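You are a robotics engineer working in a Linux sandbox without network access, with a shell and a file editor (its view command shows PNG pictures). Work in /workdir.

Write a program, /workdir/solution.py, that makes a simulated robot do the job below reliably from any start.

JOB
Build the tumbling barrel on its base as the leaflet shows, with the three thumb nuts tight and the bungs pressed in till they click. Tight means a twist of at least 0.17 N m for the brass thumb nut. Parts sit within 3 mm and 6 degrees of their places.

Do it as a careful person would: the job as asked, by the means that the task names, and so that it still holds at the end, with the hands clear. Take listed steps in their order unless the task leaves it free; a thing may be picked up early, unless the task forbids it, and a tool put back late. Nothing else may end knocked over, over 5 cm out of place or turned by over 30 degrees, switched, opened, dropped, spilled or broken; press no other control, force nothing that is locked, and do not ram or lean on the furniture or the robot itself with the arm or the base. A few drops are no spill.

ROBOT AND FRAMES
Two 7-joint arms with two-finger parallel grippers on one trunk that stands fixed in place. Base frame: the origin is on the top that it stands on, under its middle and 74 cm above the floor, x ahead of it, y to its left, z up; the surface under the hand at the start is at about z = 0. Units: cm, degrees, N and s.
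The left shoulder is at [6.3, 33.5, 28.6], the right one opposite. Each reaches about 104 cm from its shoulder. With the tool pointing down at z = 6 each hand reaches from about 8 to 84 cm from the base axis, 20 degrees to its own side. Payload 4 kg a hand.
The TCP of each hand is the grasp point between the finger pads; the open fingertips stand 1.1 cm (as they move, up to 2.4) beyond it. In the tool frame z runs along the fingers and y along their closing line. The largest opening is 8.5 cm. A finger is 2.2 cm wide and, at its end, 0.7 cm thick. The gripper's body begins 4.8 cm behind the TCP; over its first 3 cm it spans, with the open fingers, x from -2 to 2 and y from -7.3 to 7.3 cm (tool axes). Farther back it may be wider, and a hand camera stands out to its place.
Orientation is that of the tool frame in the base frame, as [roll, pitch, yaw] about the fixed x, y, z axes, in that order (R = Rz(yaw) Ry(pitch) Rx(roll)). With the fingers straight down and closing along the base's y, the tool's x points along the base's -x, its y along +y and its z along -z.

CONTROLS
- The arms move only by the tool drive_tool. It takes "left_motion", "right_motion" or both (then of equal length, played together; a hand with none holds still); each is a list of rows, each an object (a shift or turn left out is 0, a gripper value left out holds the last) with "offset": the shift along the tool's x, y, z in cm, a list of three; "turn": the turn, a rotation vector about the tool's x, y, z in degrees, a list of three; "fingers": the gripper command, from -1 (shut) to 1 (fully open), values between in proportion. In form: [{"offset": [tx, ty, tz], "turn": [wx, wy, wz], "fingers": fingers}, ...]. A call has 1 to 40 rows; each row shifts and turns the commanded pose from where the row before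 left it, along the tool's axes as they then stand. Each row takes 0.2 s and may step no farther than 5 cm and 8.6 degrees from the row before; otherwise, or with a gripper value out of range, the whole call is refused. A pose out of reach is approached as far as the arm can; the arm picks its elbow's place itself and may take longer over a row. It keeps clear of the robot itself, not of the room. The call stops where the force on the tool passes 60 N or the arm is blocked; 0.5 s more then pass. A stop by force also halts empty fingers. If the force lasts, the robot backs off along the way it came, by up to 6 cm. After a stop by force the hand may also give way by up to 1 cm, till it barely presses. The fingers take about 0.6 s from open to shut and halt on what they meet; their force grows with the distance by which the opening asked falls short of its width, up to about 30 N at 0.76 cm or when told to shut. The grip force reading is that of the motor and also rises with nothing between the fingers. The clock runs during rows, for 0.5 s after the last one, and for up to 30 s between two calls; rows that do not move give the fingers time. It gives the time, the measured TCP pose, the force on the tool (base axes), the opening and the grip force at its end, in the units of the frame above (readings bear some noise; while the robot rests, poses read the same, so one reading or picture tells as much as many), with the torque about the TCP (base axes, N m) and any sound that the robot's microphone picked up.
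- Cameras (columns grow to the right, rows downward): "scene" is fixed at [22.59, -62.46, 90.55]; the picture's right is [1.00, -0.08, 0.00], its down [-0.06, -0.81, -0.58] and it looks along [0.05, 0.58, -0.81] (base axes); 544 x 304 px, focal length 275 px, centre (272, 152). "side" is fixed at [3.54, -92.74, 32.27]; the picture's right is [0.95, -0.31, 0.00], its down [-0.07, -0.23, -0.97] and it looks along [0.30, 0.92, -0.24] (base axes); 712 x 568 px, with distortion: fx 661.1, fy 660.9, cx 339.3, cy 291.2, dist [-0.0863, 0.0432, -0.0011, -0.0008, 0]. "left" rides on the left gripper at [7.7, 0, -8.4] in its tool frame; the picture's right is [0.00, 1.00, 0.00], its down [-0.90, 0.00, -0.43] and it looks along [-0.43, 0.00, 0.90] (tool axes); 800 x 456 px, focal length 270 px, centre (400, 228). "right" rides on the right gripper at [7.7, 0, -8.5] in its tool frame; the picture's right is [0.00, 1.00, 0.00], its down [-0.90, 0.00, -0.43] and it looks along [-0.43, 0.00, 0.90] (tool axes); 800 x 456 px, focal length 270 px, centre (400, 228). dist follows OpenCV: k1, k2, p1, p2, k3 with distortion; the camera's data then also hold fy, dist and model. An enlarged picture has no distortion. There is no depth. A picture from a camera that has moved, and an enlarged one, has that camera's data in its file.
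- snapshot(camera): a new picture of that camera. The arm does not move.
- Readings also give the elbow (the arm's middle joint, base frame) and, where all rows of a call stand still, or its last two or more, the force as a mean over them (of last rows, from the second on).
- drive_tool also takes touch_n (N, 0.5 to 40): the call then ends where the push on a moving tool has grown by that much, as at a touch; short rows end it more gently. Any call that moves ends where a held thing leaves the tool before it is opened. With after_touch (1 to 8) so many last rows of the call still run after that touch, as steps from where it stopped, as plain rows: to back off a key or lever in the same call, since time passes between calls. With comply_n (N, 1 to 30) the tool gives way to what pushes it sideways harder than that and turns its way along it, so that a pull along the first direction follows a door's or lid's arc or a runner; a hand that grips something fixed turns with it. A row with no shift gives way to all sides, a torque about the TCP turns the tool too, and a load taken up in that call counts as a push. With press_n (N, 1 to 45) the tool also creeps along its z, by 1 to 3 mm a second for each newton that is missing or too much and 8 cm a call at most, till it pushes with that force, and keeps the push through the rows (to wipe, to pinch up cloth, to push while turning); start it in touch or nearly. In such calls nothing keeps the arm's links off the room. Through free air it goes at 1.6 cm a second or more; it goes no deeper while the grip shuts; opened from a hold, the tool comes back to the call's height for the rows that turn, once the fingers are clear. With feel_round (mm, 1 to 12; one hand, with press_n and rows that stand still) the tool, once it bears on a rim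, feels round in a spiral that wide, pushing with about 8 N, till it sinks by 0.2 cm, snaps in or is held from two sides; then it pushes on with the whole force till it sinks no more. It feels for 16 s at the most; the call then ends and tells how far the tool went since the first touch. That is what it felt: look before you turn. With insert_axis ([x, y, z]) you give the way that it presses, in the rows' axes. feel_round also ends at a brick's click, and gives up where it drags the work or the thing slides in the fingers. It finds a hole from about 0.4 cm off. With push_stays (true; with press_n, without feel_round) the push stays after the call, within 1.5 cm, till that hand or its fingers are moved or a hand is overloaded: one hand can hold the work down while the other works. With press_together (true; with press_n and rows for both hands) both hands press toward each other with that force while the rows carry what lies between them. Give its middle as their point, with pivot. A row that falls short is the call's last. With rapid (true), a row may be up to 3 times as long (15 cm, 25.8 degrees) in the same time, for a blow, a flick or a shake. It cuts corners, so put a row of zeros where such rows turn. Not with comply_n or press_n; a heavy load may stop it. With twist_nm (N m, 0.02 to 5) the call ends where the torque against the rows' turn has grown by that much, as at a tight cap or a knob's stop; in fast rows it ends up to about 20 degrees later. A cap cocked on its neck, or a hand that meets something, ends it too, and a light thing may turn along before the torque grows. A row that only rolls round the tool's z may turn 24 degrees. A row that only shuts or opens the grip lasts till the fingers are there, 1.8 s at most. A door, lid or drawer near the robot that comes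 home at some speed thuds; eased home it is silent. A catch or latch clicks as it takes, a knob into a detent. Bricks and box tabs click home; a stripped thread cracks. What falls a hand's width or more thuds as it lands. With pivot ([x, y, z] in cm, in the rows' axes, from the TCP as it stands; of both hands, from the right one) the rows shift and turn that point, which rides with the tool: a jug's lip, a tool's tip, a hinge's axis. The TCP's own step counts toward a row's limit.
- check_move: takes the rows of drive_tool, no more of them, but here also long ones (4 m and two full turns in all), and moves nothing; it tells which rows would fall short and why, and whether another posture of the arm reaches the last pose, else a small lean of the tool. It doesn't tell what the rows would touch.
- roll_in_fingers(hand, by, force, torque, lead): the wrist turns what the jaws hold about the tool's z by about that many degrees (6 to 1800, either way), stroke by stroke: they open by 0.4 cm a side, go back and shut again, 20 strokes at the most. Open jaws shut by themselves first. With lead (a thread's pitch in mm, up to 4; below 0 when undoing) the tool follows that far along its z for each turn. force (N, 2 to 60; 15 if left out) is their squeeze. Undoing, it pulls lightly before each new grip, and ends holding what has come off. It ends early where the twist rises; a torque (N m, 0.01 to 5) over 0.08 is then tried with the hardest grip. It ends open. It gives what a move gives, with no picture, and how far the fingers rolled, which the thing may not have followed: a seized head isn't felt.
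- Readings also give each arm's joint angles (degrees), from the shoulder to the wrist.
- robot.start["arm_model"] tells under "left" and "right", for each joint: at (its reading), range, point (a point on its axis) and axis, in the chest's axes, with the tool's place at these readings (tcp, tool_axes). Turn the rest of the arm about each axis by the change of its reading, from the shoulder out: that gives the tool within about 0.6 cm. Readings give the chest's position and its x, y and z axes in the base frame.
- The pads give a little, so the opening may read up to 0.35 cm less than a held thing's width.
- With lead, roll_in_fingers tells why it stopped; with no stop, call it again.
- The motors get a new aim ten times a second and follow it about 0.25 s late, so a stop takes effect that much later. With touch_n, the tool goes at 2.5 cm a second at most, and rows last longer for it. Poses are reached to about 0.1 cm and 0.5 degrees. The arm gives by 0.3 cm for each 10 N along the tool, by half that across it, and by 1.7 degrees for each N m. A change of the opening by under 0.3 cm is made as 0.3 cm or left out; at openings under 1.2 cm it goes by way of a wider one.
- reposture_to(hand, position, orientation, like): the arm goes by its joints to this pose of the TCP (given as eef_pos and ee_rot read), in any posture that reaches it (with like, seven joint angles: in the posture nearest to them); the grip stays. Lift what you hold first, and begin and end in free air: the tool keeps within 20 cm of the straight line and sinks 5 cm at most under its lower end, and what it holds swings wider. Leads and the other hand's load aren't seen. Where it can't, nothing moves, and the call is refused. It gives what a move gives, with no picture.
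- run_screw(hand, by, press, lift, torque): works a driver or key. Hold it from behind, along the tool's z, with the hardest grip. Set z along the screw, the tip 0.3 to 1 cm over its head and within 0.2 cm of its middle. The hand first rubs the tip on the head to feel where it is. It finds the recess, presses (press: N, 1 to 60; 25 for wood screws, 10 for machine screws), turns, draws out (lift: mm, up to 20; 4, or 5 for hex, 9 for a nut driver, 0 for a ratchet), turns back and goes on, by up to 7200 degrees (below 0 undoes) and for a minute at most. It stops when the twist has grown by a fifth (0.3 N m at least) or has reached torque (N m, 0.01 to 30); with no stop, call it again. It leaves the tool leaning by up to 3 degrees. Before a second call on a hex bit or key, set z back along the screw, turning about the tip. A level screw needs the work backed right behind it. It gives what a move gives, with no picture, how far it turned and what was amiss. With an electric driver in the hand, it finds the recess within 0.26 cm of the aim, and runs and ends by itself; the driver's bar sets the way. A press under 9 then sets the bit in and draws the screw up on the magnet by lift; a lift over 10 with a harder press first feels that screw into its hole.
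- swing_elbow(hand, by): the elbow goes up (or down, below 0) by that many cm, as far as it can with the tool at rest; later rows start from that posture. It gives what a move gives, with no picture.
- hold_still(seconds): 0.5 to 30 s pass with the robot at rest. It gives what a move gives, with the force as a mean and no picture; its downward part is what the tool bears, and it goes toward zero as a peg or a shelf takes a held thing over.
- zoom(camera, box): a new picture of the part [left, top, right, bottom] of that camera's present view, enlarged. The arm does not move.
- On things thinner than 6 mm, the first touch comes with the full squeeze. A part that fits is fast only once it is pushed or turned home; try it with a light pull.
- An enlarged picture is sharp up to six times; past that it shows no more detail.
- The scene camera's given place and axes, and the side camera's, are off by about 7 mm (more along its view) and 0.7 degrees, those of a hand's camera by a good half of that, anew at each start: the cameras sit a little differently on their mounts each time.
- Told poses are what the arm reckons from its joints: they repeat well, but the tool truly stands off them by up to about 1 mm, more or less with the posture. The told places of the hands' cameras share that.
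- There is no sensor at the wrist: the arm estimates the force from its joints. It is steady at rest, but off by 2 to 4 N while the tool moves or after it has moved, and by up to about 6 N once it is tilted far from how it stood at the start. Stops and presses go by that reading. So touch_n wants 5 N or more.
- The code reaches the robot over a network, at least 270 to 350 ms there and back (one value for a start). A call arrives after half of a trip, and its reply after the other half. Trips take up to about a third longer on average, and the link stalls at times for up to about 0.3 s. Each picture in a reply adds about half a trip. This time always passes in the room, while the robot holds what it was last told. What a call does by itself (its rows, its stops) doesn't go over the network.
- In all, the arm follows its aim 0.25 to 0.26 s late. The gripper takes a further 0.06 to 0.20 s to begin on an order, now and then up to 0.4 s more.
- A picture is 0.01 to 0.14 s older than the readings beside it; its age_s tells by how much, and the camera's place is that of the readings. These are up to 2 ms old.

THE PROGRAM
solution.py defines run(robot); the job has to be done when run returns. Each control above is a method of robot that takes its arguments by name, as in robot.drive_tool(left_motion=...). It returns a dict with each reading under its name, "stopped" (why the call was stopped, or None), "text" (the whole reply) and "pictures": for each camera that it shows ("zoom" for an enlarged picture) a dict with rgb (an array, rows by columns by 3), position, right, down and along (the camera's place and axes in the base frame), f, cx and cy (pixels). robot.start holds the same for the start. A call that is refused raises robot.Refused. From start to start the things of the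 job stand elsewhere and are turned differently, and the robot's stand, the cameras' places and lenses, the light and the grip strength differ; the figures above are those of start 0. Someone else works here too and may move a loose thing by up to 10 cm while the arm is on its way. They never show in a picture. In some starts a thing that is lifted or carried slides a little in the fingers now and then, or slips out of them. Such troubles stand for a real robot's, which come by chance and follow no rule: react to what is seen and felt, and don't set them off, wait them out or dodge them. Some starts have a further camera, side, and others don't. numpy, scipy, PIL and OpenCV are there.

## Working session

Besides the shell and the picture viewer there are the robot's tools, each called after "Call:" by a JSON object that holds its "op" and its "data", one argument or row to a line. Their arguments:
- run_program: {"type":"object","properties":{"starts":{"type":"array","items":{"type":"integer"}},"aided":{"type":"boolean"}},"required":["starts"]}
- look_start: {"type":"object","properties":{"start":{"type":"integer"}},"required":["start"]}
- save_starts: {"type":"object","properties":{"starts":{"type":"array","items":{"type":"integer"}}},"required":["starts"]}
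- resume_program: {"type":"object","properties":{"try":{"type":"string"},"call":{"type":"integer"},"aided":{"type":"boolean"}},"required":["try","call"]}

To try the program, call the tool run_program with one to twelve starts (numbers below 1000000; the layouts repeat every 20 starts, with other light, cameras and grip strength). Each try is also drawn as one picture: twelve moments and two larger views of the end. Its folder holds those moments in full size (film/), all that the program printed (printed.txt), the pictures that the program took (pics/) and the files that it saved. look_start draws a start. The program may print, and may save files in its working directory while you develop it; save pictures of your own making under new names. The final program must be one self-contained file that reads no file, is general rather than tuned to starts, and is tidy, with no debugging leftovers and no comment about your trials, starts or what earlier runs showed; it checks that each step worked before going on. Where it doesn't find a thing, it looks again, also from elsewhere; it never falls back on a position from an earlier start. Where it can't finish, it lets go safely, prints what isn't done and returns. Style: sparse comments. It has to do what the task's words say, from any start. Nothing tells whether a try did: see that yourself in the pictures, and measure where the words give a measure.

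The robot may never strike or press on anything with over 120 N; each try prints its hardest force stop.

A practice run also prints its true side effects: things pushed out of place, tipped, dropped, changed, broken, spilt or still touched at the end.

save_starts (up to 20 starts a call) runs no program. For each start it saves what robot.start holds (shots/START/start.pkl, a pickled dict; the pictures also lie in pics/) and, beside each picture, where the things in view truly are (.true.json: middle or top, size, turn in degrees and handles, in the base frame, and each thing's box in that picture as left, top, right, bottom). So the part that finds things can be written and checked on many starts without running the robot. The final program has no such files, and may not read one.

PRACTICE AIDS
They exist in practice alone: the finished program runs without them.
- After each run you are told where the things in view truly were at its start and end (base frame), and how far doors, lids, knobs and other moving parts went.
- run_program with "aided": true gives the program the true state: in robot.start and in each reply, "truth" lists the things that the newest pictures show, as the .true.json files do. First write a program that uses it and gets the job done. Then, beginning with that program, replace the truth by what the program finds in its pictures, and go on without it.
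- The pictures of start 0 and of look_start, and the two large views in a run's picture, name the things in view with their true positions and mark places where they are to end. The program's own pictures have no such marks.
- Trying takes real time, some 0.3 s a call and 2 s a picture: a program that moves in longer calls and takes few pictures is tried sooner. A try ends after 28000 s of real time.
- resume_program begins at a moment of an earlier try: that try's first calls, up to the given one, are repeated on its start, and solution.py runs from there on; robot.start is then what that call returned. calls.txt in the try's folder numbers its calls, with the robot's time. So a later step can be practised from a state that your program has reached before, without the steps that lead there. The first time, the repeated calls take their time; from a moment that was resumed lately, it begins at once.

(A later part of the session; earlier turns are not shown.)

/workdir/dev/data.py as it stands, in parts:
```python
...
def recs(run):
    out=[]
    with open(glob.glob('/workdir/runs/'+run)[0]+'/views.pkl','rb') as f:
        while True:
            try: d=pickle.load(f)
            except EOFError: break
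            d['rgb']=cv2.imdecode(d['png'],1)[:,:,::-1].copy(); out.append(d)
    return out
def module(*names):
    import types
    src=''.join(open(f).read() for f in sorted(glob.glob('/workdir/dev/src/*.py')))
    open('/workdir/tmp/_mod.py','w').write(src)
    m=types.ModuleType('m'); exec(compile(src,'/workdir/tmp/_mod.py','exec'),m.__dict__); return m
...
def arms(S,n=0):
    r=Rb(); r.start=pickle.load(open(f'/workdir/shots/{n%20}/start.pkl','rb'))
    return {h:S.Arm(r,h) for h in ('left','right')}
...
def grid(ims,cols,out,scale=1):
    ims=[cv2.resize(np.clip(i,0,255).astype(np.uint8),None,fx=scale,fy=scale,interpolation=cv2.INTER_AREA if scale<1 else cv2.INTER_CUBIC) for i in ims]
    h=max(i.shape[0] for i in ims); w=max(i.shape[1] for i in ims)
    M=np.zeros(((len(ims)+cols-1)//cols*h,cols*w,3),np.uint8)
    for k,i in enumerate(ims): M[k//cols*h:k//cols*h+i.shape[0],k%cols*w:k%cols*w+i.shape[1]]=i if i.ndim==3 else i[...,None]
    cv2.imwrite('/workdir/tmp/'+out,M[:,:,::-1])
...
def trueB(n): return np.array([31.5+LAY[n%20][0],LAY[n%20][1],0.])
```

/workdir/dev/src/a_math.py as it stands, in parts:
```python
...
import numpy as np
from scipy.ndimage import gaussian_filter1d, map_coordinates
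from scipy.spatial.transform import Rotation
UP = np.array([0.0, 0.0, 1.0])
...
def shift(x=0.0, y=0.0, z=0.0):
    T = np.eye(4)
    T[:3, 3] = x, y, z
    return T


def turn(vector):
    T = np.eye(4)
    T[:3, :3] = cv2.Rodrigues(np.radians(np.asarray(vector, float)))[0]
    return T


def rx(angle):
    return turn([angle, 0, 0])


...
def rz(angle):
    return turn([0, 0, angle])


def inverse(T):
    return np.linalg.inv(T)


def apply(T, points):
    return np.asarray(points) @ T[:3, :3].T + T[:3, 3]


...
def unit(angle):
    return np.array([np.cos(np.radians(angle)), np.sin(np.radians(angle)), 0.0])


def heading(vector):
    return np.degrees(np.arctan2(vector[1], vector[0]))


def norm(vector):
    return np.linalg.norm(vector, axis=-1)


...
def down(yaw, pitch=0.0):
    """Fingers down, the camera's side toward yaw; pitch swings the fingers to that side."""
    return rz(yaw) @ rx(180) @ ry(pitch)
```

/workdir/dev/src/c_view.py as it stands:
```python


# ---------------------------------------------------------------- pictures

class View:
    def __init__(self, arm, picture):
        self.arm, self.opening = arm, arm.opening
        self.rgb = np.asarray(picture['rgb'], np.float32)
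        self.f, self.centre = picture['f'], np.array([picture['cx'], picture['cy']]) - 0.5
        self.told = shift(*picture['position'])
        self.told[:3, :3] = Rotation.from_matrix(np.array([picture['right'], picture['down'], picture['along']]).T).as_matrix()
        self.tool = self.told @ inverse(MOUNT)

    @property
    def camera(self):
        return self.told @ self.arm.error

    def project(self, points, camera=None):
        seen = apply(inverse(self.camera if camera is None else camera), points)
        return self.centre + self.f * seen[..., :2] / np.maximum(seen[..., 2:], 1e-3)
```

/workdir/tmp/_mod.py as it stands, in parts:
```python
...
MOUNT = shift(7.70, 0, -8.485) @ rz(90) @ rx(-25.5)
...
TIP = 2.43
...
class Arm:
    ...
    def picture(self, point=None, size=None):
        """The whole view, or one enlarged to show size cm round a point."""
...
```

```bash
cd /workdir; grep -h SHORT runs/018_start48/log.txt | tr '\n' ' '; echo; grep -h SHORT runs/018_start43/log.txt runs/018_start52/log.txt;  awk '/^---/{k++} k==16' runs/018_start48/log.txt | cut -c1-220;  awk '/^---/{k++} k==1' runs/018_start52/log.txt | cut -c1-220
```

```text
SHORT 4.84 SHORT 1.56 SHORT -0.01 SHORT 2.36 SHORT -0.04 SHORT 0.09 SHORT 0.20 SHORT 0.03 SHORT 0.16 SHORT 0.21 SHORT -0.01 SHORT 0.01 SHORT 1.71 
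SHORT 4.90
SHORT 1.54
--- tube
  #179 281 r drive 1  [38.4  24.39 14.18] [179.9  -0.1 119.9] F [-0.6  0.2 -1.9] op 2.85 q [ 54  58 -19  45  16  79  52] 
  #180 282 r drive 4  [38.39 24.4   8.21] [179.9   0.  119.9] F [-0.9 -0.6 -0.4] op 2.85 q [ 54  61 -18  50  17  71  51] 
  #181 284 r drive 1  [38.38 24.39  8.21] [-180.    -0.1  119.9] F [-0.8 -0.6 -0.6] op 0.0 q [ 54  61 -18  50  17  71  51] 
  #182 286 r drive 3  [38.5  24.36 11.18] [-180.    -0.1  119.9] F [-1.   0.1 -1. ] op 0.0 q [ 54  59 -18  48  16  75  52] 
  #183 287 r drive 3  [38.51 24.31 23.42] [179.9  -0.1 119.9] F [-0.6  0.6 -1.6] op 0.0 q [ 56  56 -18  32  15  93  54] 
TRUTH lifted tube off [-2.56  4.73 19.49] tilt 90 yaw 55.0 [43.9, 24.5, 1.3] BAD
OUT lift
  #185 289 r drive 1  [38.5  24.32 23.4 ] [179.9   0.  119.9] F [-1.1  0.  -1.8] op 2.88 q [ 56  56 -18  32  15  94  54] 
--- tube
  #3 13 r drive 2  [29.49 24.4  14.19] [179.7   0.1  60.2] F [ 1.2  1.2 -0.7] op 2.92 q [ 63  51 -11  58   9  71 -13] 
  #4 14 r drive 4  [29.42 24.35  8.05] [179.7   0.2  60.3] F [-2.4  0.9  0.9] op 2.92 q [ 63  55 -10  63  10  64 -13] 
  #5 16 r drive 1  [29.45 24.36  8.19] [179.7   0.1  60.3] F [-1.3  0.9  0.4] op 1.39 q [ 63  55 -10  63  10  64 -13] 
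  #6 17 r drive 3  [29.44 24.38 11.13] [179.8   0.1  60.3] F [-0.2  0.3 -2.7] op 1.39 q [ 63  53 -11  61  10  67 -13] 
  #7 19 r drive 3  [29.41 24.35 23.4 ] [179.7   0.2  60.3] F [0.5 1.9 0.1] op 1.39 q [ 64  48 -11  48   8  85 -12] 
TRUTH lifted tube off [ 0.1   0.04 -0.03] tilt 0 yaw -90.0 [29.5, 24.4, 20.8] 
  #9 21 r drive 4  [16.05 24.37 23.32] [179.8   0.2  60.3] F [-0.4  0.6 -0.7] op 1.39 q [ 74  42 -12  60   8  79 -25] ['right hand out of reach, approached as far as the arm can: row 4 (row 4: the arm would meet the othe
  #10 22 r drive 1  [16.08 24.37 23.34] [179.7   0.1  60.3] F [ 0.   0.6 -1.1] op 1.39 q [ 74  42 -12  60   8  79 -25] ['right hand out of reach, approached as far as the arm can: row 1 (row 1: the arm would meet the oth
TRUTH carried tube off [ 0.09  0.08 -0.09] tilt 0 yaw -90.0 [16.2, 24.4, 20.8] 
  #12 24 r drive 6  [31.16 24.36 15.12] [180.   -0.2  60.3] F [-2.3  0.1 -1.3] op 1.39 q [ 62  51 -11  56   9  73 -11] 
  #13 28 r drive 15 {'touch_n': 10} [31.17 24.33  9.77] [179.9  -0.2  60.3] F [-0.8  1.8  0.7] op 1.39 q [ 62  54 -11  60  10  66 -12] ["stopped in row 14 (right hand): the force on the tool changed by as much as was ask
SHORT 1.54
  #14 29 r drive 1  [31.16 24.33  9.76] [179.9  -0.1  60.3] F [-0.7  2.1  0.1] op 2.89 q [ 62  54 -11  60  10  66 -12] 
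```

```bash
cd /workdir; sed -n 1,82p dev/geo3.py; cat dev/x1.py; python3 -c "
import cv2,scipy,numpy; print(cv2.__version__,scipy.__version__,numpy.__version__); print(cv2.createLineSegmentDetector())"
```

```text
import sys; sys.path.insert(0,'dev')
from util import *
from scipy.ndimage import map_coordinates, gaussian_filter1d
from scipy.optimize import least_squares
np.set_printoptions(suppress=True,precision=3,linewidth=160)
dl=np.load('tmp/dl0.npy')[:6]
fs=sorted(glob.glob('runs/004_start0/pics/*zoom.png'))[3:16]+['runs/003_start0/pics/%03d_zoom.png'%i for i in (2,9,12,16)]
P=[load(f) for f in fs]
G=[cv2.cvtColor(p['rgb'],cv2.COLOR_RGB2GRAY).astype(np.float32) for p in P]
names='floor top in0 in1 out0 out1 slot wall sock sockout cham chamz disc'.split()
g0=np.array([.8,2.2,4.77,5.15,6.05,6.55,.3,.6,.85,1.2,.15,.2,9.7])
def U(a): return np.array([np.cos(np.radians(a)),np.sin(np.radians(a)),0])
def edges(g,c):
    d=dict(zip(names,g)); X=[];N=[];K=[]
    def face(mid,n,t,offs,cham,k):
        for o in offs:
            m=mid+t*o
            prof=[(0,d['floor']),(0,d['top']-d['chamz']*cham),(-d['cham']*cham,d['top'])]
            s=(m-c)@n/(c[2]-1.5)
            b=max(prof,key=lambda v:v[0]+v[1]*s)
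            if abs(s)<(.33 if k not in(4,) else .2) or k in (0,3):
                X.append(m+n*b[0]+[0,0,b[1]]);N.append(n);K.append(k)
            else: X.append(m);N.append(n);K.append(-1)
    for a in range(0,360,60):
        n,t=U(a),U(a+90)
        face(n*d['in0'],-n,t,np.linspace(-1.5,1.5,7),0,0)
        face(n*d['in1'],n,t,np.linspace(-2,2,7),1,1)
        face(n*d['out0'],-n,t,np.linspace(-2,2,7),1,2)
        face(n*d['out1'],n,t,np.linspace(-3,3,7),0,3)
    for a in (30,150,270):
        n,t=U(a),U(a+90)
        for s in (1,-1):
            face(t*s*d['slot'],-t*s,n,np.linspace(2,4.2,4),1,4)
            face(t*s*d['wall'],t*s,n,np.linspace(2,4,4),0,5)
    for a in range(30,390,60):
        n,t=U(a),U(a+90)
        face(n*d['sock'],-n,t,[0],1,6)
        if a%120==90: face(n*d['sockout'],n,t,[0],0,7)
    return np.array(X),np.array(N),np.array(K)
off=np.zeros((len(P),4)); g=g0.copy(); C=np.array([31.5,0.03,0])
def place(X,o): return X@Rot.from_rotvec([0,0,o[3]]).as_matrix().T+C+[o[0],o[1],o[2]]
for it,w in enumerate((5,4,3,3,3)):
    obs=[]
    for p,im,o in zip(P,G,off):
        c=cam(p,dl)[0]-C; X,N,K=edges(g,c); uv=proj(p,place(X,o),dl)
        T=np.cross(N,[0,0,1]); tv=proj(p,place(X+T*.1,o),dl)-uv; tv/=np.linalg.norm(tv,axis=1)[:,None]
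        nv=tv[:,::-1]*[1,-1]; nv*=np.sign(np.sum(nv*(proj(p,place(X+N*.1,o),dl)-uv),1))[:,None]
        s=np.arange(-w-2,w+2.01,.25)
        Q=uv[:,None,None]+nv[:,None,None]*s[None,:,None,None]+tv[:,None,None]*np.arange(-2,3)[None,None,:,None]
        v=map_coordinates(im,[Q[...,1],Q[...,0]],order=1,cval=np.nan).mean(2)
        d=gaussian_filter1d(v,2,order=1,axis=1)[:,8:-8]; ok=np.isfinite(d).all(1)&(K>=0); d=np.nan_to_num(d)
        i=np.clip(d.argmax(1),1,d.shape[1]-2); r=np.arange(len(d)); a,b,cc=d[r,i-1],d[r,i],d[r,i+1]
        ok&=(b>4)&(b>=a)&(b>=cc)
        t=s[8:-8][i]+.25*.5*(a-cc)/np.minimum(a-2*b+cc,-1e-6)
        obs.append((c,ok,uv+nv*t[:,None],nv))
    def one(g,o,p,ob):
        c,ok,q,nv=ob; X,_,_=edges(g[:-1].tolist()+[9.7],c)
        return np.sum((proj(p,place(X[ok],o),dl)-q[ok])*nv[ok],1)+g[-1]
    def res(x):
        return np.concatenate([one(x[:13],o,p,ob) for o,p,ob in zip(x[13:].reshape(-1,4),P,obs)]+[(x[13:].reshape(-1,4)/[.05,.05,.03,.001]).ravel()*.3,(x[:12]-g0[:12])*.5])
    if it==0: g[-1]=0
    import scipy.sparse as sp
    n=[ob[1].sum() for ob in obs]; Sp=sp.lil_matrix((sum(n)+off.size+12,13+off.size)); Sp[:,:13]=1; k=0
    for i,m in enumerate(n): Sp[k:k+m,13+4*i:17+4*i]=1; k+=m
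    for i in range(off.size): Sp[k+i,13+i]=1
    r=least_squares(res,np.r_[g,off.ravel()],loss='soft_l1',f_scale=.3,jac_sparsity=Sp,max_nfev=12,x_scale='jac')
    g=r.x[:13]; off=r.x[13:].reshape(-1,4)
    print(dict(zip(names,np.round(g,3).tolist())),np.median(abs(r.fun)),sum(n))
print(off)
np.save('tmp/off0.npy',off)
# rod tops: brightest agreement over height
for a in (90,210,330):
    best=[]
    for z in np.arange(12,14.5,.1):
        O=[]
        for p,o in zip(P,off):
            c=C+U(a)*8.4+[o[0],o[1],0]
            im=cv2.cvtColor(ortho(p,z,c[0]-.8,c[0]+.79,c[1]-.8,c[1]+.79,.02,dl),cv2.COLOR_RGB2GRAY).astype(np.float32)
            if im.min()>0: O.append(im)
        m=np.mean(O,0); best.append((np.mean(cv2.Sobel(m,-1,1,0)**2+cv2.Sobel(m,-1,0,1)**2),z,m))
    e,z,m=max(best,key=lambda v:v[0]); print(a,z)
    cv2.imwrite('tmp/rod%d.png'%a,cv2.resize(m,None,fx=5,fy=5))

LAY={0:(0,0),1:(5,-30),2:(0,-65),3:(0,-10),4:(0,-25),5:(5,0),6:(5,-10),7:(5,-20),8:(0,-10),9:(0,-25),10:(5,-5),11:(5,0),12:(5,-10),13:(5,10),14:(5,-20),15:(5,-10),16:(-5,-10),17:(5,-10),18:(0,-25),19:(5,-10)}
def run(robot):
    _wrap(robot)
    L,R=Arm(robot,'left'),Arm(robot,'right')
    tr=robot.start['truth']
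    things=tr['things'] if isinstance(tr,dict) and 'things' in tr else tr
    st=[t for t in things if t['name']=='wooden stave']
    B=np.array(min(t['centre'] for t in st))*[1,1,0]+[10,-18,0]
    _log('B',B)
    L.travel(L.home,32)
    if L.twisted(): L.reposture(L.home)
    for az in (35,0,-40):
        T=shift(*(R.shoulder+40*unit(az)+13*UP))@down(az/2,8)
        R.travel(T,32,opening=0.0)
        if R.twisted(): R.reposture(T)
        _TAG[0]='survey'; R.picture()
    for a in (R,L):
        az=heading(B-a.shoulder); n=0
        for e,z,p in ((90,22,0),(0,15,-5),(-90,22,0),(-45,17,10)):
            for back in range(0,30,5):
                T=shift(*(B+z*UP-back*unit(az)))@down(az+e,p)
                if a.strain(T)<3: break
            else: continue
            a.travel(T,20,opening=8.5)
            _TAG[0]='base'; a.picture(B+1.5*UP,9)
        for y in (22,30):
            P=B+[0,y,0]; az=heading(P-a.shoulder)
            T=shift(*(P+26*UP))@down(az+(60 if y==22 else -60),0)
            if a.strain(T)<3:
                a.travel(T,20); _TAG[0]='rack'; a.picture(B+[0,26,10],14)
        a.travel(a.home,25)
        _log('elbow',a.reply[a.name+'_elbow']); a.read(robot.swing_elbow(hand=a.name,by=15)); _log(a.q,a.reply['text'][-200:])
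4.12.0 1.16.1 2.3.5
< cv2.LineSegmentDetector 0x7f4f58ea17d0>
```

```bash
cd /workdir; cat > tmp/v1.py <<'E'
import sys; sys.path.insert(0,'/workdir/dev')
from data import *
R=recs('017_start55')
t=[r['tag'] for r in R]
ims=[R[t.index('mouth axle')]['rgb'],R[t.index('mouth vane')]['rgb'],R[t.index('carried tube')]['rgb']]
Q=recs('014_start20'); ims.append([r for r in Q if r['tag']=='base'][0]['rgb'])
grid(ims,2,'a.png',0.9)
E
python3 tmp/v1.py
```

```text
(no output)
```

View /workdir/tmp/a.png

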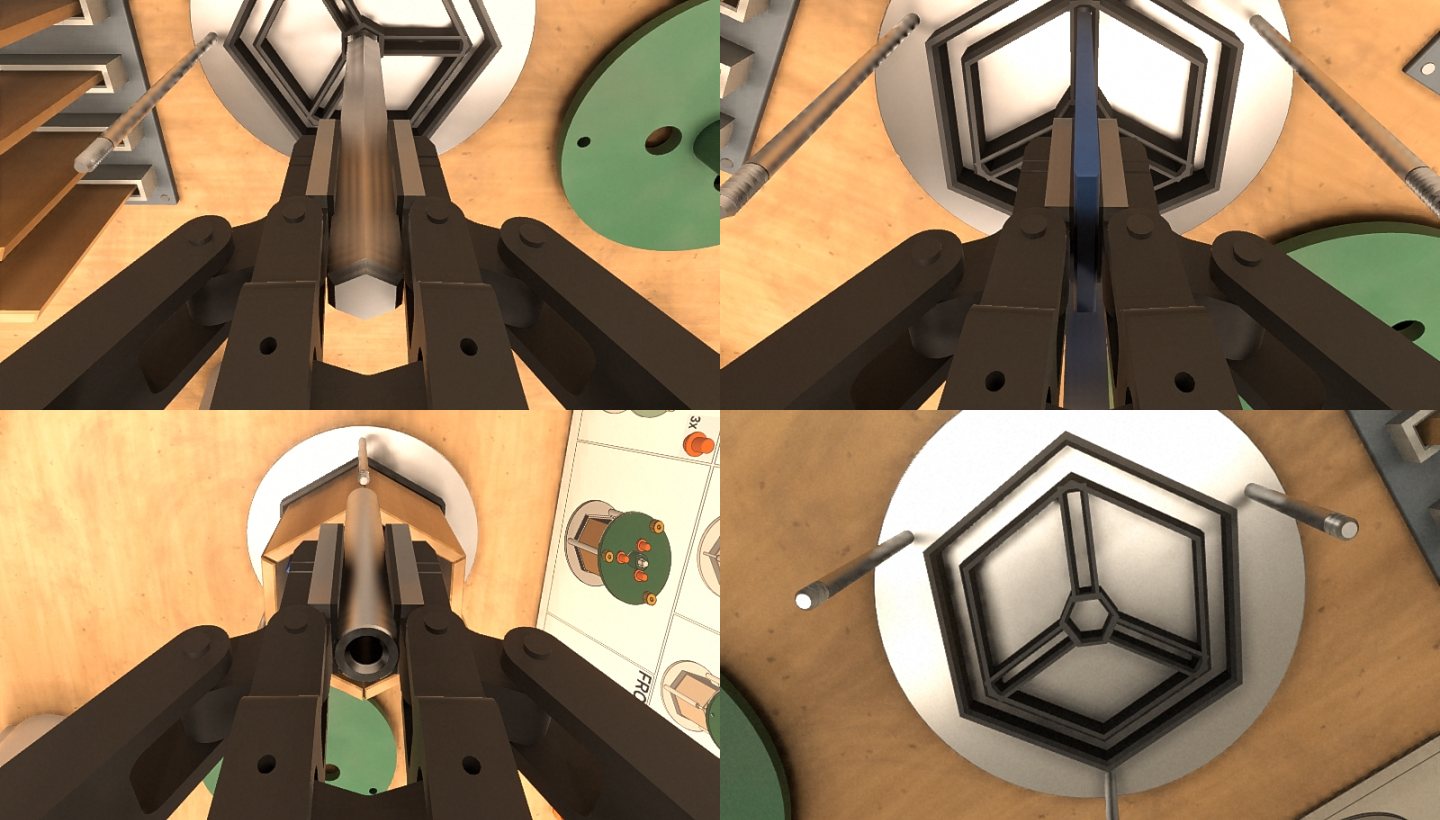

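```bash
cd /workdir; mkdir -p dev/old; cp -r dev/src dev/old/src1; cp dev/x2.py dev/old/; git init -q 2>/dev/null; rm dev/src/c_view.py
cat > dev/src/c_shapes.py <<'E'


# ---------------------------------------------------------------- shapes

def polygon(apothem, sides=36, first=0.0, at=(0, 0, 0)):
    reach = apothem / np.cos(np.pi / sides)
    return np.array([at + reach * unit(first + 360 * (i + 0.5) / sides) for i in range(sides)])[:, :2]


def oblong(x0, x1, y0, y1):
    return [(x0, y0), (x1, y0), (x1, y1), (x0, y1)]


def edge(a, b, face, other, sharp=True):
    """Samples of an edge: point, direction, the normals of both faces, and whether it shows face-on too."""
    a, b = np.array(a, float), np.array(b, float)
    count = int(4 * np.sqrt(norm(b - a))) + 1 if sharp else int(norm(b - a)) + 1
    return [np.r_[a + (b - a) * (i + 0.5) / count, (b - a) / norm(b - a), face, other, sharp] for i in range(count)]


def ring(radius, z, face=UP, at=(0, 0, 0), upright=True):
    return [np.r_[at + radius * unit(angle) + z * UP, unit(angle + 90), face, unit(angle) if upright else face, True]
            for angle in np.arange(0, 360, 15 if radius < 3 else 5)]


def hole(radius, z, at=(0, 0, 0), face=UP):
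    return ring(radius, z, face, at, upright=False)


def wall(a, b):
    """Where a black wall of the base, facing to the right of a-b, meets the bright floor."""
    face = np.cross(b - a, UP) / norm(b - a)
    return edge(a + 0.8 * UP, b + 0.8 * UP, face, face) + edge(a + 2.2 * UP, b + 2.2 * UP, face, UP, False) * 2


class Solid:
    """An upright convex prism."""

    def __init__(self, outline, low, high):
        self.outline, self.low, self.high = np.array(outline, float), low, high
        sides = np.roll(self.outline, -1, 0) - self.outline
        normals = sides[:, ::-1] * [1, -1] / norm(sides)[:, None]
        self.normals = np.r_[np.c_[normals, np.zeros(len(normals))], [UP, -UP]]
        self.depths = np.r_[np.sum(normals * self.outline, 1), high, -low]
        self.corners = np.array([[*corner, z] for z in (low, high) for corner in self.outline])

    def beyond(self, points):
        return points @ self.normals.T - self.depths

    def edges(self):
        (low, high), faces, found = np.split(self.corners, 2), self.normals[:-2], []
        for i in range(len(faces)):
            found += edge(low[i], high[i], faces[i - 1], faces[i], len(faces) < 9)
            if len(faces) < 9:
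                found += edge(low[i - 1], low[i], faces[i - 1], -UP) + edge(high[i - 1], high[i], faces[i - 1], UP)
        return found


class Cylinder(Solid):
    def __init__(self, radius, low, high, at=(0, 0, 0)):
        super().__init__(polygon(radius, at=at), low, high)
        self.rims = ring(radius, low, -UP, at) + ring(radius, high, UP, at)

    def edges(self):
        return super().edges() + self.rims


class Kind:
    """A sort of thing, standing on its origin. The fingertips take a part at the height tip."""

    def __init__(self, name, solids, width=0.0, tip=0.0, symmetry=360, yaws=(0,), marks=(), plain=False):
        self.name, self.solids, self.width, self.tip = name, solids, width, tip
        self.turns, self.yaws = range(0, 360, symmetry), yaws
        self.corners = np.concatenate([solid.corners for solid in solids])
        self.height, self.radius = self.corners[:, 2].max(), norm(self.corners[:, :2]).max()
        self.edges = np.array([*marks, *([] if plain else sum((solid.edges() for solid in solids), []))])

    def grasp(self, yaw, pitch):
        cos, sin, _ = unit(pitch)
        return shift(z=self.tip + cos + 0.8 * abs(sin)) @ down(yaw, pitch) @ shift(z=1 - TIP)


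class Thing:
    def __init__(self, kind, T):
        self.kind, self.T = kind, T

    def at(self, height=0.5):
        return apply(self.T, height * self.kind.height * UP)

    def distance(self, points):
        """From the points to the thing, counting all that lies under it as solid."""
        local = apply(inverse(self.T), points)
        if self.T[2, 2] > 0.9:
            local = local[(norm(local[:, :2]) < self.kind.radius + 3) & (local[:, 2] < self.kind.height + 3)]
        return min(solid.beyond(local)[:, solid.normals @ self.T[2, :3] > -0.5].max(1).min(initial=3.0)
                   for solid in self.kind.solids)

    def hides(self, eye, points):
        local, hidden = apply(inverse(self.T), np.r_[[eye], points]), np.zeros(len(points), bool)
        for solid in self.kind.solids:
            depths = solid.beyond(local) + 0.02
            start, end = depths[0], depths[1:]
            open_ = ~((start > 0) & (end > 0)).any(1)
            crossing = start / (start - end[open_] + 1e-12)
            hidden[open_] |= (np.where(start > 0, crossing, 0).max(1) < np.where(end[open_] > 0, crossing, 1).min(1))
        return hidden


def base_kind():
    solids, marks = [Cylinder(9.7, 0, 0.8), Solid(polygon(1.13, 6, 30), 0.8, 2.2)], ring(9.7, 0.8)
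    for angle in range(0, 360, 60):
        out, side = unit(angle), unit(angle + 90)
        solids.append(Solid([(r * out + s * r * side / 3 ** 0.5)[:2] for r, s in ((4.77, -1), (6.5, -1), (6.5, 1), (4.77, 1))], 0.8, 2.2))
        marks += wall(6.5 * out - 3.5 * side, 6.5 * out + 3.5 * side) + wall(4.77 * out + 1.9 * side, 4.77 * out - 1.9 * side)
    for angle in THIRDS:
        out, side = -unit(angle), 0.58 * unit(angle - 90)
        solids += [Solid([(r * out + s * side)[:2] for r, s in ((1, -1), (5.2, -1), (5.2, 1), (1, 1))], 0.8, 2.2),
                   Cylinder(0.3, 0.8, 12.4, -8.5 * out)]
        marks += wall(1.6 * out - side, 4.6 * out - side) + wall(4.6 * out + side, 1.6 * out + side)
        marks += hole(0.22, 12.4, -8.5 * out)[::3]
    return Kind('base', solids, marks=marks, plain=True)


THIRDS = (90, 210, 330)
AXLE = Kind('axle', [Solid(polygon(0.8, 6, 30), 0, 14)], 1.6, 8.5, 60)
VANE = Kind('vane', [Solid(oblong(-2, 2, -0.25, 0.25), 0, 9.8)], 0.5, 6.0, 180)
STAVE = Kind('stave', [Solid([(-2.94, -0.4), (2.94, -0.4), (3.4, 0.4), (-3.4, 0.4)], 0, 10)], 0.8, 8.5, 360, (0, 180))
TUBE = Kind('tube', [Cylinder(0.7, 0, 10)], 1.4, 5.2, 15)
PLATE = Kind('plate', [Solid(polygon(6.45, 6), 0, 0.8), Cylinder(9.7, 0.8, 1.6), Cylinder(1.7, 1.6, 3.8)],
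             3.4, 1.75, 120, range(90, 210, 15),
             sum((hole(0.45, 1.6, 8.5 * unit(angle)) + hole(1.05, 1.6, 3.6 * unit(angle)) for angle in THIRDS), []))
NUT = Kind('nut', [Cylinder(0.7, 0, 0.45), Cylinder(1.25, 0.45, 1.5)], 2.5, 0.25, 15, marks=hole(0.4, 1.5) + hole(0.4, 0, face=-UP))
BUNG = Kind('bung', [Cylinder(1.05, 0, 0.7), Cylinder(1.35, 0.7, 1.0), Cylinder(0.8, 1.0, 2.4)], 1.6, 1.18, 15)
BASE = base_kind()
LEAFLET = Kind('leaflet', [Solid([(0, 0), (22, 0), (20.2, 26.6)], -21.2, 21.2), Solid(oblong(21.5, 40, 0, 90), -90, 90)])
COLUMN = Kind('column', [Cylinder(5.5, 0, 20), Cylinder(8, 20, 36)])

# Where the parts stand in the rack, and where they go on the base.
STOCK = ([(AXLE, shift(7.5, 9.5, 0.6) @ rz(90))] + [(VANE, shift(x, 9.5, 0.6) @ rz(90)) for x in (-1, -5.5, -10)]
         + [(STAVE, shift(x, 0, 0.6) @ rz(-90)) for x in (10, 6, 2, -2, -6, -10)]
         + [(TUBE, shift(x, 16.4, 0.6)) for x in (7, 0, -7)])
STEPS = [(AXLE, [shift(z=0.8)]),
         (VANE, [rz(angle) @ shift(3.24, 0, 0.8) for angle in (30, 150, 270)]),
         (STAVE, [rz(angle - 90) @ shift(0, 5.6, 0.8) for angle in (0, 60, 120)]),
         (STAVE, [rz(angle - 90) @ shift(0, 5.6, 0.8) for angle in (180, 240, 300)]),
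         (TUBE, [rz(angle) @ shift(8.5, 0, 0.8) for angle in THIRDS]),
         (PLATE, [shift(z=10.0)]),
         (NUT, [rz(angle) @ shift(8.5, 0, 11.6) for angle in THIRDS]),
         (BUNG, [rz(angle) @ shift(3.6, 0, 10.9) for angle in THIRDS])]


def holder(kind, T):
    x, y = abs(kind.corners[:, :2]).max(0) + 0.45
    return Solid(apply(T, np.c_[oblong(-x, x, -y, y), np.zeros(4)])[:, :2], 0.6, 2.6)


RACK = Kind('rack', [Solid(oblong(-12.7, 12.7, -4.8, 18.8), 0, 0.6)] + [holder(kind, T) for kind, T in STOCK])


def hand_points(opening):
    """Points on the skin of the gripper, its camera and the wrist, in the tool frame."""
    h, points = opening / 2, []
    outline = [(1.1, h, TIP), (1.1, h + 0.7, TIP), (1.1, h + 0.7, 1.8), (0.8, h + 1.35, 1.7), (0.8, h + 1.35, -0.3),
               (1.35, h + 3.2, -2.1), (1.35, 6.4 + h / 4, -6.4), (1.95, 6.4 + h / 4, -8.3), (1.95, 3.75, -10)]
    for a, b in zip(np.array(outline), np.array(outline[1:])):
        for point in np.linspace(a, b, int(norm(b - a) / 0.7) + 2):
            points += [point * [x, y, 1] for x in (-1, 0, 1) for y in (-1, 1)]
    points += [(x, y * h, z) for x in (-1.1, 1.1) for y in (-1, 1) for z in (-1.3, -0.4, 0.5, 1.4)]
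    points += [(x, y, -4.8) for x in (-1.95, 0, 1.95) for y in np.linspace(-5, 5, 11)]
    for x0, x1, y, z in ((-3.75, 3.75, 3.75, -7.5), (-5.5, -3.2, 2.5, -8.3), (3.7, 9.9, 1.4, -8.0), (3.7, 9.9, 1.4, -11.9),
                         (0, 7.9, 4.7, -14)):
        points += [(u, v, z) for u in np.linspace(x0, x1, 8) for v in np.linspace(-y, y, 7)]
    points += [4.6 * unit(angle) - z * UP for angle in range(0, 360, 30) for z in range(13, 35, 3)]
    return np.array(points, float)


def fingers(tool, opening):
    """Both fingers as things that hide part of a picture."""
    h = opening / 2 + 0.07
    kind = Kind('finger', [Solid(oblong(h, h + 1.4, -1.5, TIP + 0.1), -1.2, 1.2),
                           Solid([(h, -1.3), (h / 3 + 0.5, -7), (7 + h / 4, -7), (h + 3.4, -1.8), (h + 1.5, 0)], -1.9, 1.9)], plain=True)
    return [Thing(kind, tool @ rz(side) @ rx(90)) for side in (90, -90)]
E
rm dev/src/d_shapes.py
cat > dev/src/d_view.py <<'E'


# ---------------------------------------------------------------- pictures

WAYS = 12


class View:
    def __init__(self, arm, picture):
        self.arm, self.rgb = arm, np.asarray(picture['rgb'], np.float32)
        self.size = np.array(self.rgb.shape[1::-1])
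        self.f, self.centre = picture['f'], np.array([picture['cx'], picture['cy']]) - 0.5
        self.told = shift(*picture['position'])
        self.told[:3, :3] = Rotation.from_matrix(np.array([picture['right'], picture['down'], picture['along']]).T).as_matrix()
        self.tool = self.told @ inverse(MOUNT)
        self.fingers = fingers(self.tool, arm.opening)
        self.tone = np.log(self.rgb + 25)

    @property
    def camera(self):
        return self.told @ self.arm.error

    def project(self, points, camera=None):
        seen = apply(inverse(self.camera if camera is None else camera), points)
        return self.centre + self.f * seen[..., :2] / np.maximum(seen[..., 2:], 1e-3)

    def cast(self, pixels, z):
        """Where the rays through these pixels are at the height z."""
        eye = self.camera[:3, 3]
        rays = np.insert((pixels - self.centre) / self.f, 2, 1, -1) @ self.camera[:3, :3].T
        return eye + rays * ((z - eye[2]) / np.minimum(rays[..., 2], -1e-3))[..., None]

    def inside(self, pixels):
        return np.all((pixels > 4) & (pixels < self.size - 5), -1)

    def shows(self, points, things=()):
        shown = self.inside(self.project(points))
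        for thing in [*self.fingers, *things]:
            shown[shown] = ~thing.hides(self.camera[:3, 3], points[shown])
        return shown

    def outline(self, thing, others=()):
        """The visible samples of a thing's edges and their directions, in its own frame."""
        edges, eye = thing.kind.edges, apply(inverse(thing.T), self.camera[:3, 3])
        one, other = (np.sum(edges[:, i:i + 3] * (eye - edges[:, :3]), 1) > 0 for i in (6, 9))
        edges = edges[(one != other) | (one & (edges[:, 12] > 0))]
        edges = edges[self.shows(apply(thing.T, edges[:, :3]), {thing, *others})]
        return edges[:, :3], edges[:, 3:6]

    def across(self, points, directions):
        """The pixels of edge samples and the unit normals of the edges there."""
        pixels = self.project(points)
        along = self.project(points + 0.01 * directions) - pixels
        return pixels, along[..., ::-1] * [1, -1] / (norm(along)[..., None] + 1e-9)

    @cached_property
    def contours(self):
        """Edge pixels, and the direction across them in steps of 180 / WAYS degrees."""
        soft = cv2.GaussianBlur(self.tone, (0, 0), 1.0)
        gx, gy = cv2.Sobel(soft, -1, 1, 0) * 125, cv2.Sobel(soft, -1, 0, 1) * 125
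        floor = max(9, 2.2 * np.median(np.hypot(gx, gy).max(2)))
        on = cv2.Canny(gx.astype(np.int16), gy.astype(np.int16), floor, 2 * floor, L2gradient=True) > 0
        return on, np.angle(np.sum((gx + 1j * gy) ** 2, 2)) * WAYS / (2 * np.pi)

    @cached_property
    def gaps(self):
        return gap_maps(*self.contours)

    def gap(self, pixels, normals, maps=None):
        """How far the pixels are from an edge that runs their way."""
        way = np.round(np.arctan2(normals[..., 1], normals[..., 0]) * WAYS / np.pi).astype(int) % WAYS
        column, row = (np.clip(pixels[..., i] + 0.5, 0, self.size[i] - 1).astype(int) for i in (0, 1))
        return (self.gaps if maps is None else maps)[way, row, column]

    def nearest_edge(self, pixels, normals, slack):
        """The signed distance to the edge near each pixel, and how clear it is (0 to 1)."""
        steps = np.arange(-12, 12.1, 0.5)
        grid = (pixels[:, None, None] + normals[:, None, None] * steps[:, None, None]
                + normals[:, None, None, ::-1] * [1, -1] * np.arange(-2, 3)[:, None]).astype(np.float32)
        tones = cv2.remap(self.tone, grid.reshape(len(pixels), -1, 2), None, cv2.INTER_LINEAR, borderMode=cv2.BORDER_REPLICATE)
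        slope = 2 * norm(gaussian_filter1d(tones.reshape(*grid.shape[:3], 3).mean(2), 2, 1, order=1))
        before, here, after = slope[:, :-2], slope[:, 1:-1], slope[:, 2:]
        clear = np.where((here > before) & (here >= after), here ** 2 / (here ** 2 + 0.025 ** 2), 0)
        best = np.arange(len(pixels)), np.argmax(clear * here ** 0.3 * np.exp(-(steps[1:-1] / slack[:, None]) ** 2 / 8), 1)
        bend = np.minimum(before[best] - 2 * here[best] + after[best], -1e-6)
        return steps[1:-1][best[1]] + np.clip(0.25 * (before[best] - after[best]) / bend, -1, 1), clear[best]


def gap_maps(on, way):
    return np.array([cv2.distanceTransform(np.uint8(~on | (abs((way - i + WAYS / 2) % WAYS - WAYS / 2) > 1.1)), cv2.DIST_L2, 3)
                     for i in range(WAYS)])


def moves(points, pivot):
    """How the points shift with each cm and degree that the frame pivot moves: 6 x n x 3."""
    axes = pivot[:3, :3].T[:, None]
    return np.r_[axes + 0 * points, np.radians(np.cross(axes, points - pivot[:3, 3]))]


def moved(T, pivot, by):
    return pivot @ shift(*by[:3]) @ turn(by[3:]) @ inverse(pivot) @ T


def roam(thing, views, spread, others, pivot):
    """A random search, ever narrower, for the move that lays a thing's edges on those in the views."""
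    random, tracks = np.random.default_rng(0), []
    for view in views:
        points, directions = view.outline(thing, others)
        points = apply(thing.T, points)
        pixels, normals = view.across(points, directions @ thing.T[:3, :3].T)
        flow = (view.project(points + 0.01 * moves(points, pivot) * spread[:, None, None]) - pixels) * 100
        tracks.append((view, pixels, normals, flow))
    reach = np.median(np.concatenate([norm(norm(flow).T) for *_, flow in tracks] + [[1]]))
    trials = random.uniform(-1, 1, (2500, 6))
    for width in np.geomspace(0.25, min(0.06, 0.7 / reach), 7):
        score = sum(np.sum(1 / (1 + (view.gap(pixels + np.tensordot(trials, flow, 1), normals) / (1.2 + 0.4 * width * reach)) ** 2), 1)
                    for view, pixels, normals, flow in tracks) * (1 - 0.02 * np.sum(trials ** 2, 1))
        best = trials[np.argsort(-score)[:40]]
        trials = np.repeat(best, 15, 0) + random.normal(0, 1, (600, 6)) * random.uniform(0.2, 1, (600, 1)) * width
        trials = np.r_[best, trials + 0.6 * (random.permutation(trials) - random.permutation(trials)) * (random.random((600, 1)) < 0.4)]
        trials = np.clip(trials, -1.2, 1.2)
    return best[0] * spread


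def fit(thing, views, spread, others=(), pivot=None):
    """The pose, within spread (cm and degrees in the frame pivot), at which a thing's edges meet those
    in the views, and the share of them that do."""
    pivot, spread = thing.T if pivot is None else pivot, np.array(spread, float)
    others = [other for other in others if other is not thing]
    by, share = roam(thing, views, spread, others, pivot), 0.0
    for turn_ in range(6):
        T = moved(thing.T, pivot, by)
        if turn_ % 3 == 0:
            outlines = [(view, *view.outline(Thing(thing.kind, T), others)) for view in views]
        rows = []
        for view, points, directions in outlines:
            if len(points):
                points = apply(T, points)
                pixels, normals = view.across(points, directions @ T[:3, :3].T)
                slack = np.hypot(0.7, 0.025 * view.f / norm(points - view.camera[:3, 3]))
                miss, clear = view.nearest_edge(pixels, normals, slack)
                slopes = np.sum((view.project(points + 0.01 * moves(points, pivot)) - pixels) * normals, 2).T * 100
                rows.append(np.c_[slopes * spread / slack[:, None], miss / slack, clear])
        if sum(map(len, rows)) < 15:
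            return thing.T, 0.0
        slopes, miss, clear = np.split(np.concatenate(rows), [6, 7], 1)
        weight = clear / (1 + (miss / 1.5) ** 2) ** 2
        by = by + spread * np.linalg.solve(slopes.T @ (weight * slopes) + 4 * np.eye(6), (slopes.T @ (weight * miss))[:, 0] - 4 * by / spread)
        share = weight.mean()
    return moved(thing.T, pivot, by), share


def sweep(tops, views, corner, cells, yaws):
    """Lays edges that all lie at one height everywhere on the table; the pose that meets most edges in the views."""
    pitch, pad = 0.5, 70
    grid = np.dstack([*(corner[:, None, None] + pitch * np.indices(cells)), np.full(cells, tops[:, 2].mean())])
    met, seen = np.zeros((WAYS, *cells), np.float32), np.full(cells, 0.3)
    for view in views:
        shown = view.shows(grid.reshape(-1, 3)).reshape(cells)
        slack = 0.7 * view.f / norm(grid[shown] - view.camera[:3, 3])
        seen += shown
        for way in range(WAYS):
            met[way, shown] += np.exp(-(view.gap(*view.across(grid[shown], unit(way * 180 / WAYS))) / slack) ** 2)
    met = np.pad((met - 0.7 * met.mean(0)) / seen, ((0, 0), (pad, pad), (pad, pad))).astype(np.float32)
    found = []
    for yaw in yaws:
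        spots = np.round(apply(rz(yaw), tops[:, :3])[:, :2] / pitch).astype(int) + pad
        ways = np.round((heading(tops[:, 3:6].T) + yaw) * WAYS / 180).astype(int) % WAYS
        score = sum(met[way, i:i + cells[0], j:j + cells[1]] for way, (i, j) in zip(ways, spots)) / len(tops)
        found.append((score.max(), yaw, *grid.reshape(-1, 3)[score.argmax(), :2]))
    score, yaw, x, y = max(found)
    return shift(x, y) @ rz(yaw), score
E
sed -i 's/^import cv2$/from functools import cached_property\n\nimport cv2/; s/from scipy.ndimage import gaussian_filter1d, map_coordinates/from scipy.ndimage import gaussian_filter1d\nfrom scipy.optimize import least_squares/' dev/src/a_math.py
cat >> dev/data.py <<'E'
def draw(v,things,others=(),col=(0,255,0),im=None):
    im=np.clip(v.rgb,0,255).astype(np.uint8).copy() if im is None else im
    for t in things:
        p,d=v.outline(t,[o for o in others if o is not t])
        for x,y in v.project(p@t.T[:3,:3].T+t.T[:3,3]): cv2.circle(im,(int(x*16),int(y*16)),20,col,-1,cv2.LINE_AA,4)
    return im
E
cat > dev/t1.py <<'E'
import sys,time; sys.path.insert(0,'/workdir/dev')
from data import *
S=module()
bt=S.BASE.edges[abs(S.BASE.edges[:,2]-2.2)<.01][::2].copy(); bt[:,2]=1.8
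bt=np.r_[bt,np.array(S.hole(9.7,1.8))[::2]]
rt=np.concatenate([np.c_[S.apply(T,e[:,:3]),e[:,3:6]@T[:3,:3].T] for k,T in S.STOCK[1:] for e in [k.edges[k.edges[:,2]>k.height-.01][::2 if k is not S.TUBE else 3]]])
print(len(bt),len(rt))
for n in range(20,40):
    R=recs('01[45]_start%d'%n); A=arms(S,n); V=[view(S,A,r) for r in R if r['tag']=='survey']
    t=time.time()
    B,s=S.sweep(bt,V,np.array([5,-100.]),(140,320),range(0,120,4)); t1=time.time()-t
    K,s2=S.sweep(rt,V,np.array([5,-100.]),(140,320),range(0,360,3))
    print(n,B[:3,3]-trueB(n),round(S.heading(B[:,0])),'%.2f'%s,K[:3,3]-trueB(n),round(S.heading(K[:,0])),'%.2f'%s2,'%.1f %.1f'%(t1,time.time()-t))
E
python3 dev/t1.py
```

```text
127 150
20 [ 0.5 -1.   0. ] 0 0.56 [ 0.5 17.   0. ] 0 0.38 1.1 1.9
21 [0. 0. 0.] 0 0.59 [ 0. 18.  0.] 0 0.45 0.9 1.5
22 [0. 0. 0.] 0 0.55 [ 0. 18.  0.] 0 0.36 0.9 1.6
23 [0.  0.5 0. ] 0 0.58 [ 0.  18.5  0. ] 0 0.38 1.0 1.7
24 [0.5 0.  0. ] 0 0.61 [ 0.  18.5  0. ] 0 0.37 0.9 1.6
25 [-0.5 -1.   0. ] 0 0.53 [-0.5 17.   0. ] 0 0.37 1.0 1.7
26 [ 0.  -0.5  0. ] 0 0.60 [ 0. 18.  0.] 0 0.42 0.9 1.5
27 [0.5 0.  0. ] 0 0.62 [ 0. 18.  0.] 0 0.42 1.0 1.7
28 [ 0.5 -0.5  0. ] 0 0.57 [ 0.  17.5  0. ] 0 0.38 0.8 1.5
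29 [0.5 0.  0. ] 0 0.57 [ 0. 18.  0.] 0 0.42 1.0 1.7
30 [ 0.  -0.5  0. ] 0 0.59 [ 0. 18.  0.] 0 0.42 1.0 1.6
31 [ 0. -1.  0.] 0 0.55 [ 0.5 16.5  0. ] 0 0.35 0.9 1.5
32 [0.5 0.  0. ] 0 0.60 [ 0.5 19.   0. ] 0 0.34 0.9 1.5
33 [0.  0.5 0. ] 0 0.59 [-0.5 19.   0. ] 0 0.35 1.0 1.6
34 [0. 0. 0.] 0 0.61 [-0.5 18.5  0. ] 0 0.39 0.8 1.5
35 [0.5 0.5 0. ] 0 0.59 [ 0.5 18.5  0. ] 0 0.41 1.0 1.7
36 [0. 0. 0.] 0 0.59 [-0.5 18.5  0. ] 0 0.40 1.1 2.0
37 [0.5 0.  0. ] 0 0.61 [ 0.  18.5  0. ] 0 0.43 1.0 1.8
38 [ 0.5 -1.   0. ] 0 0.51 [ 0.5 17.   0. ] 0 0.34 1.1 2.0
39 [0. 0. 0.] 4 0.61 [ 0.  18.5  0. ] 0 0.41 1.0 1.7
```

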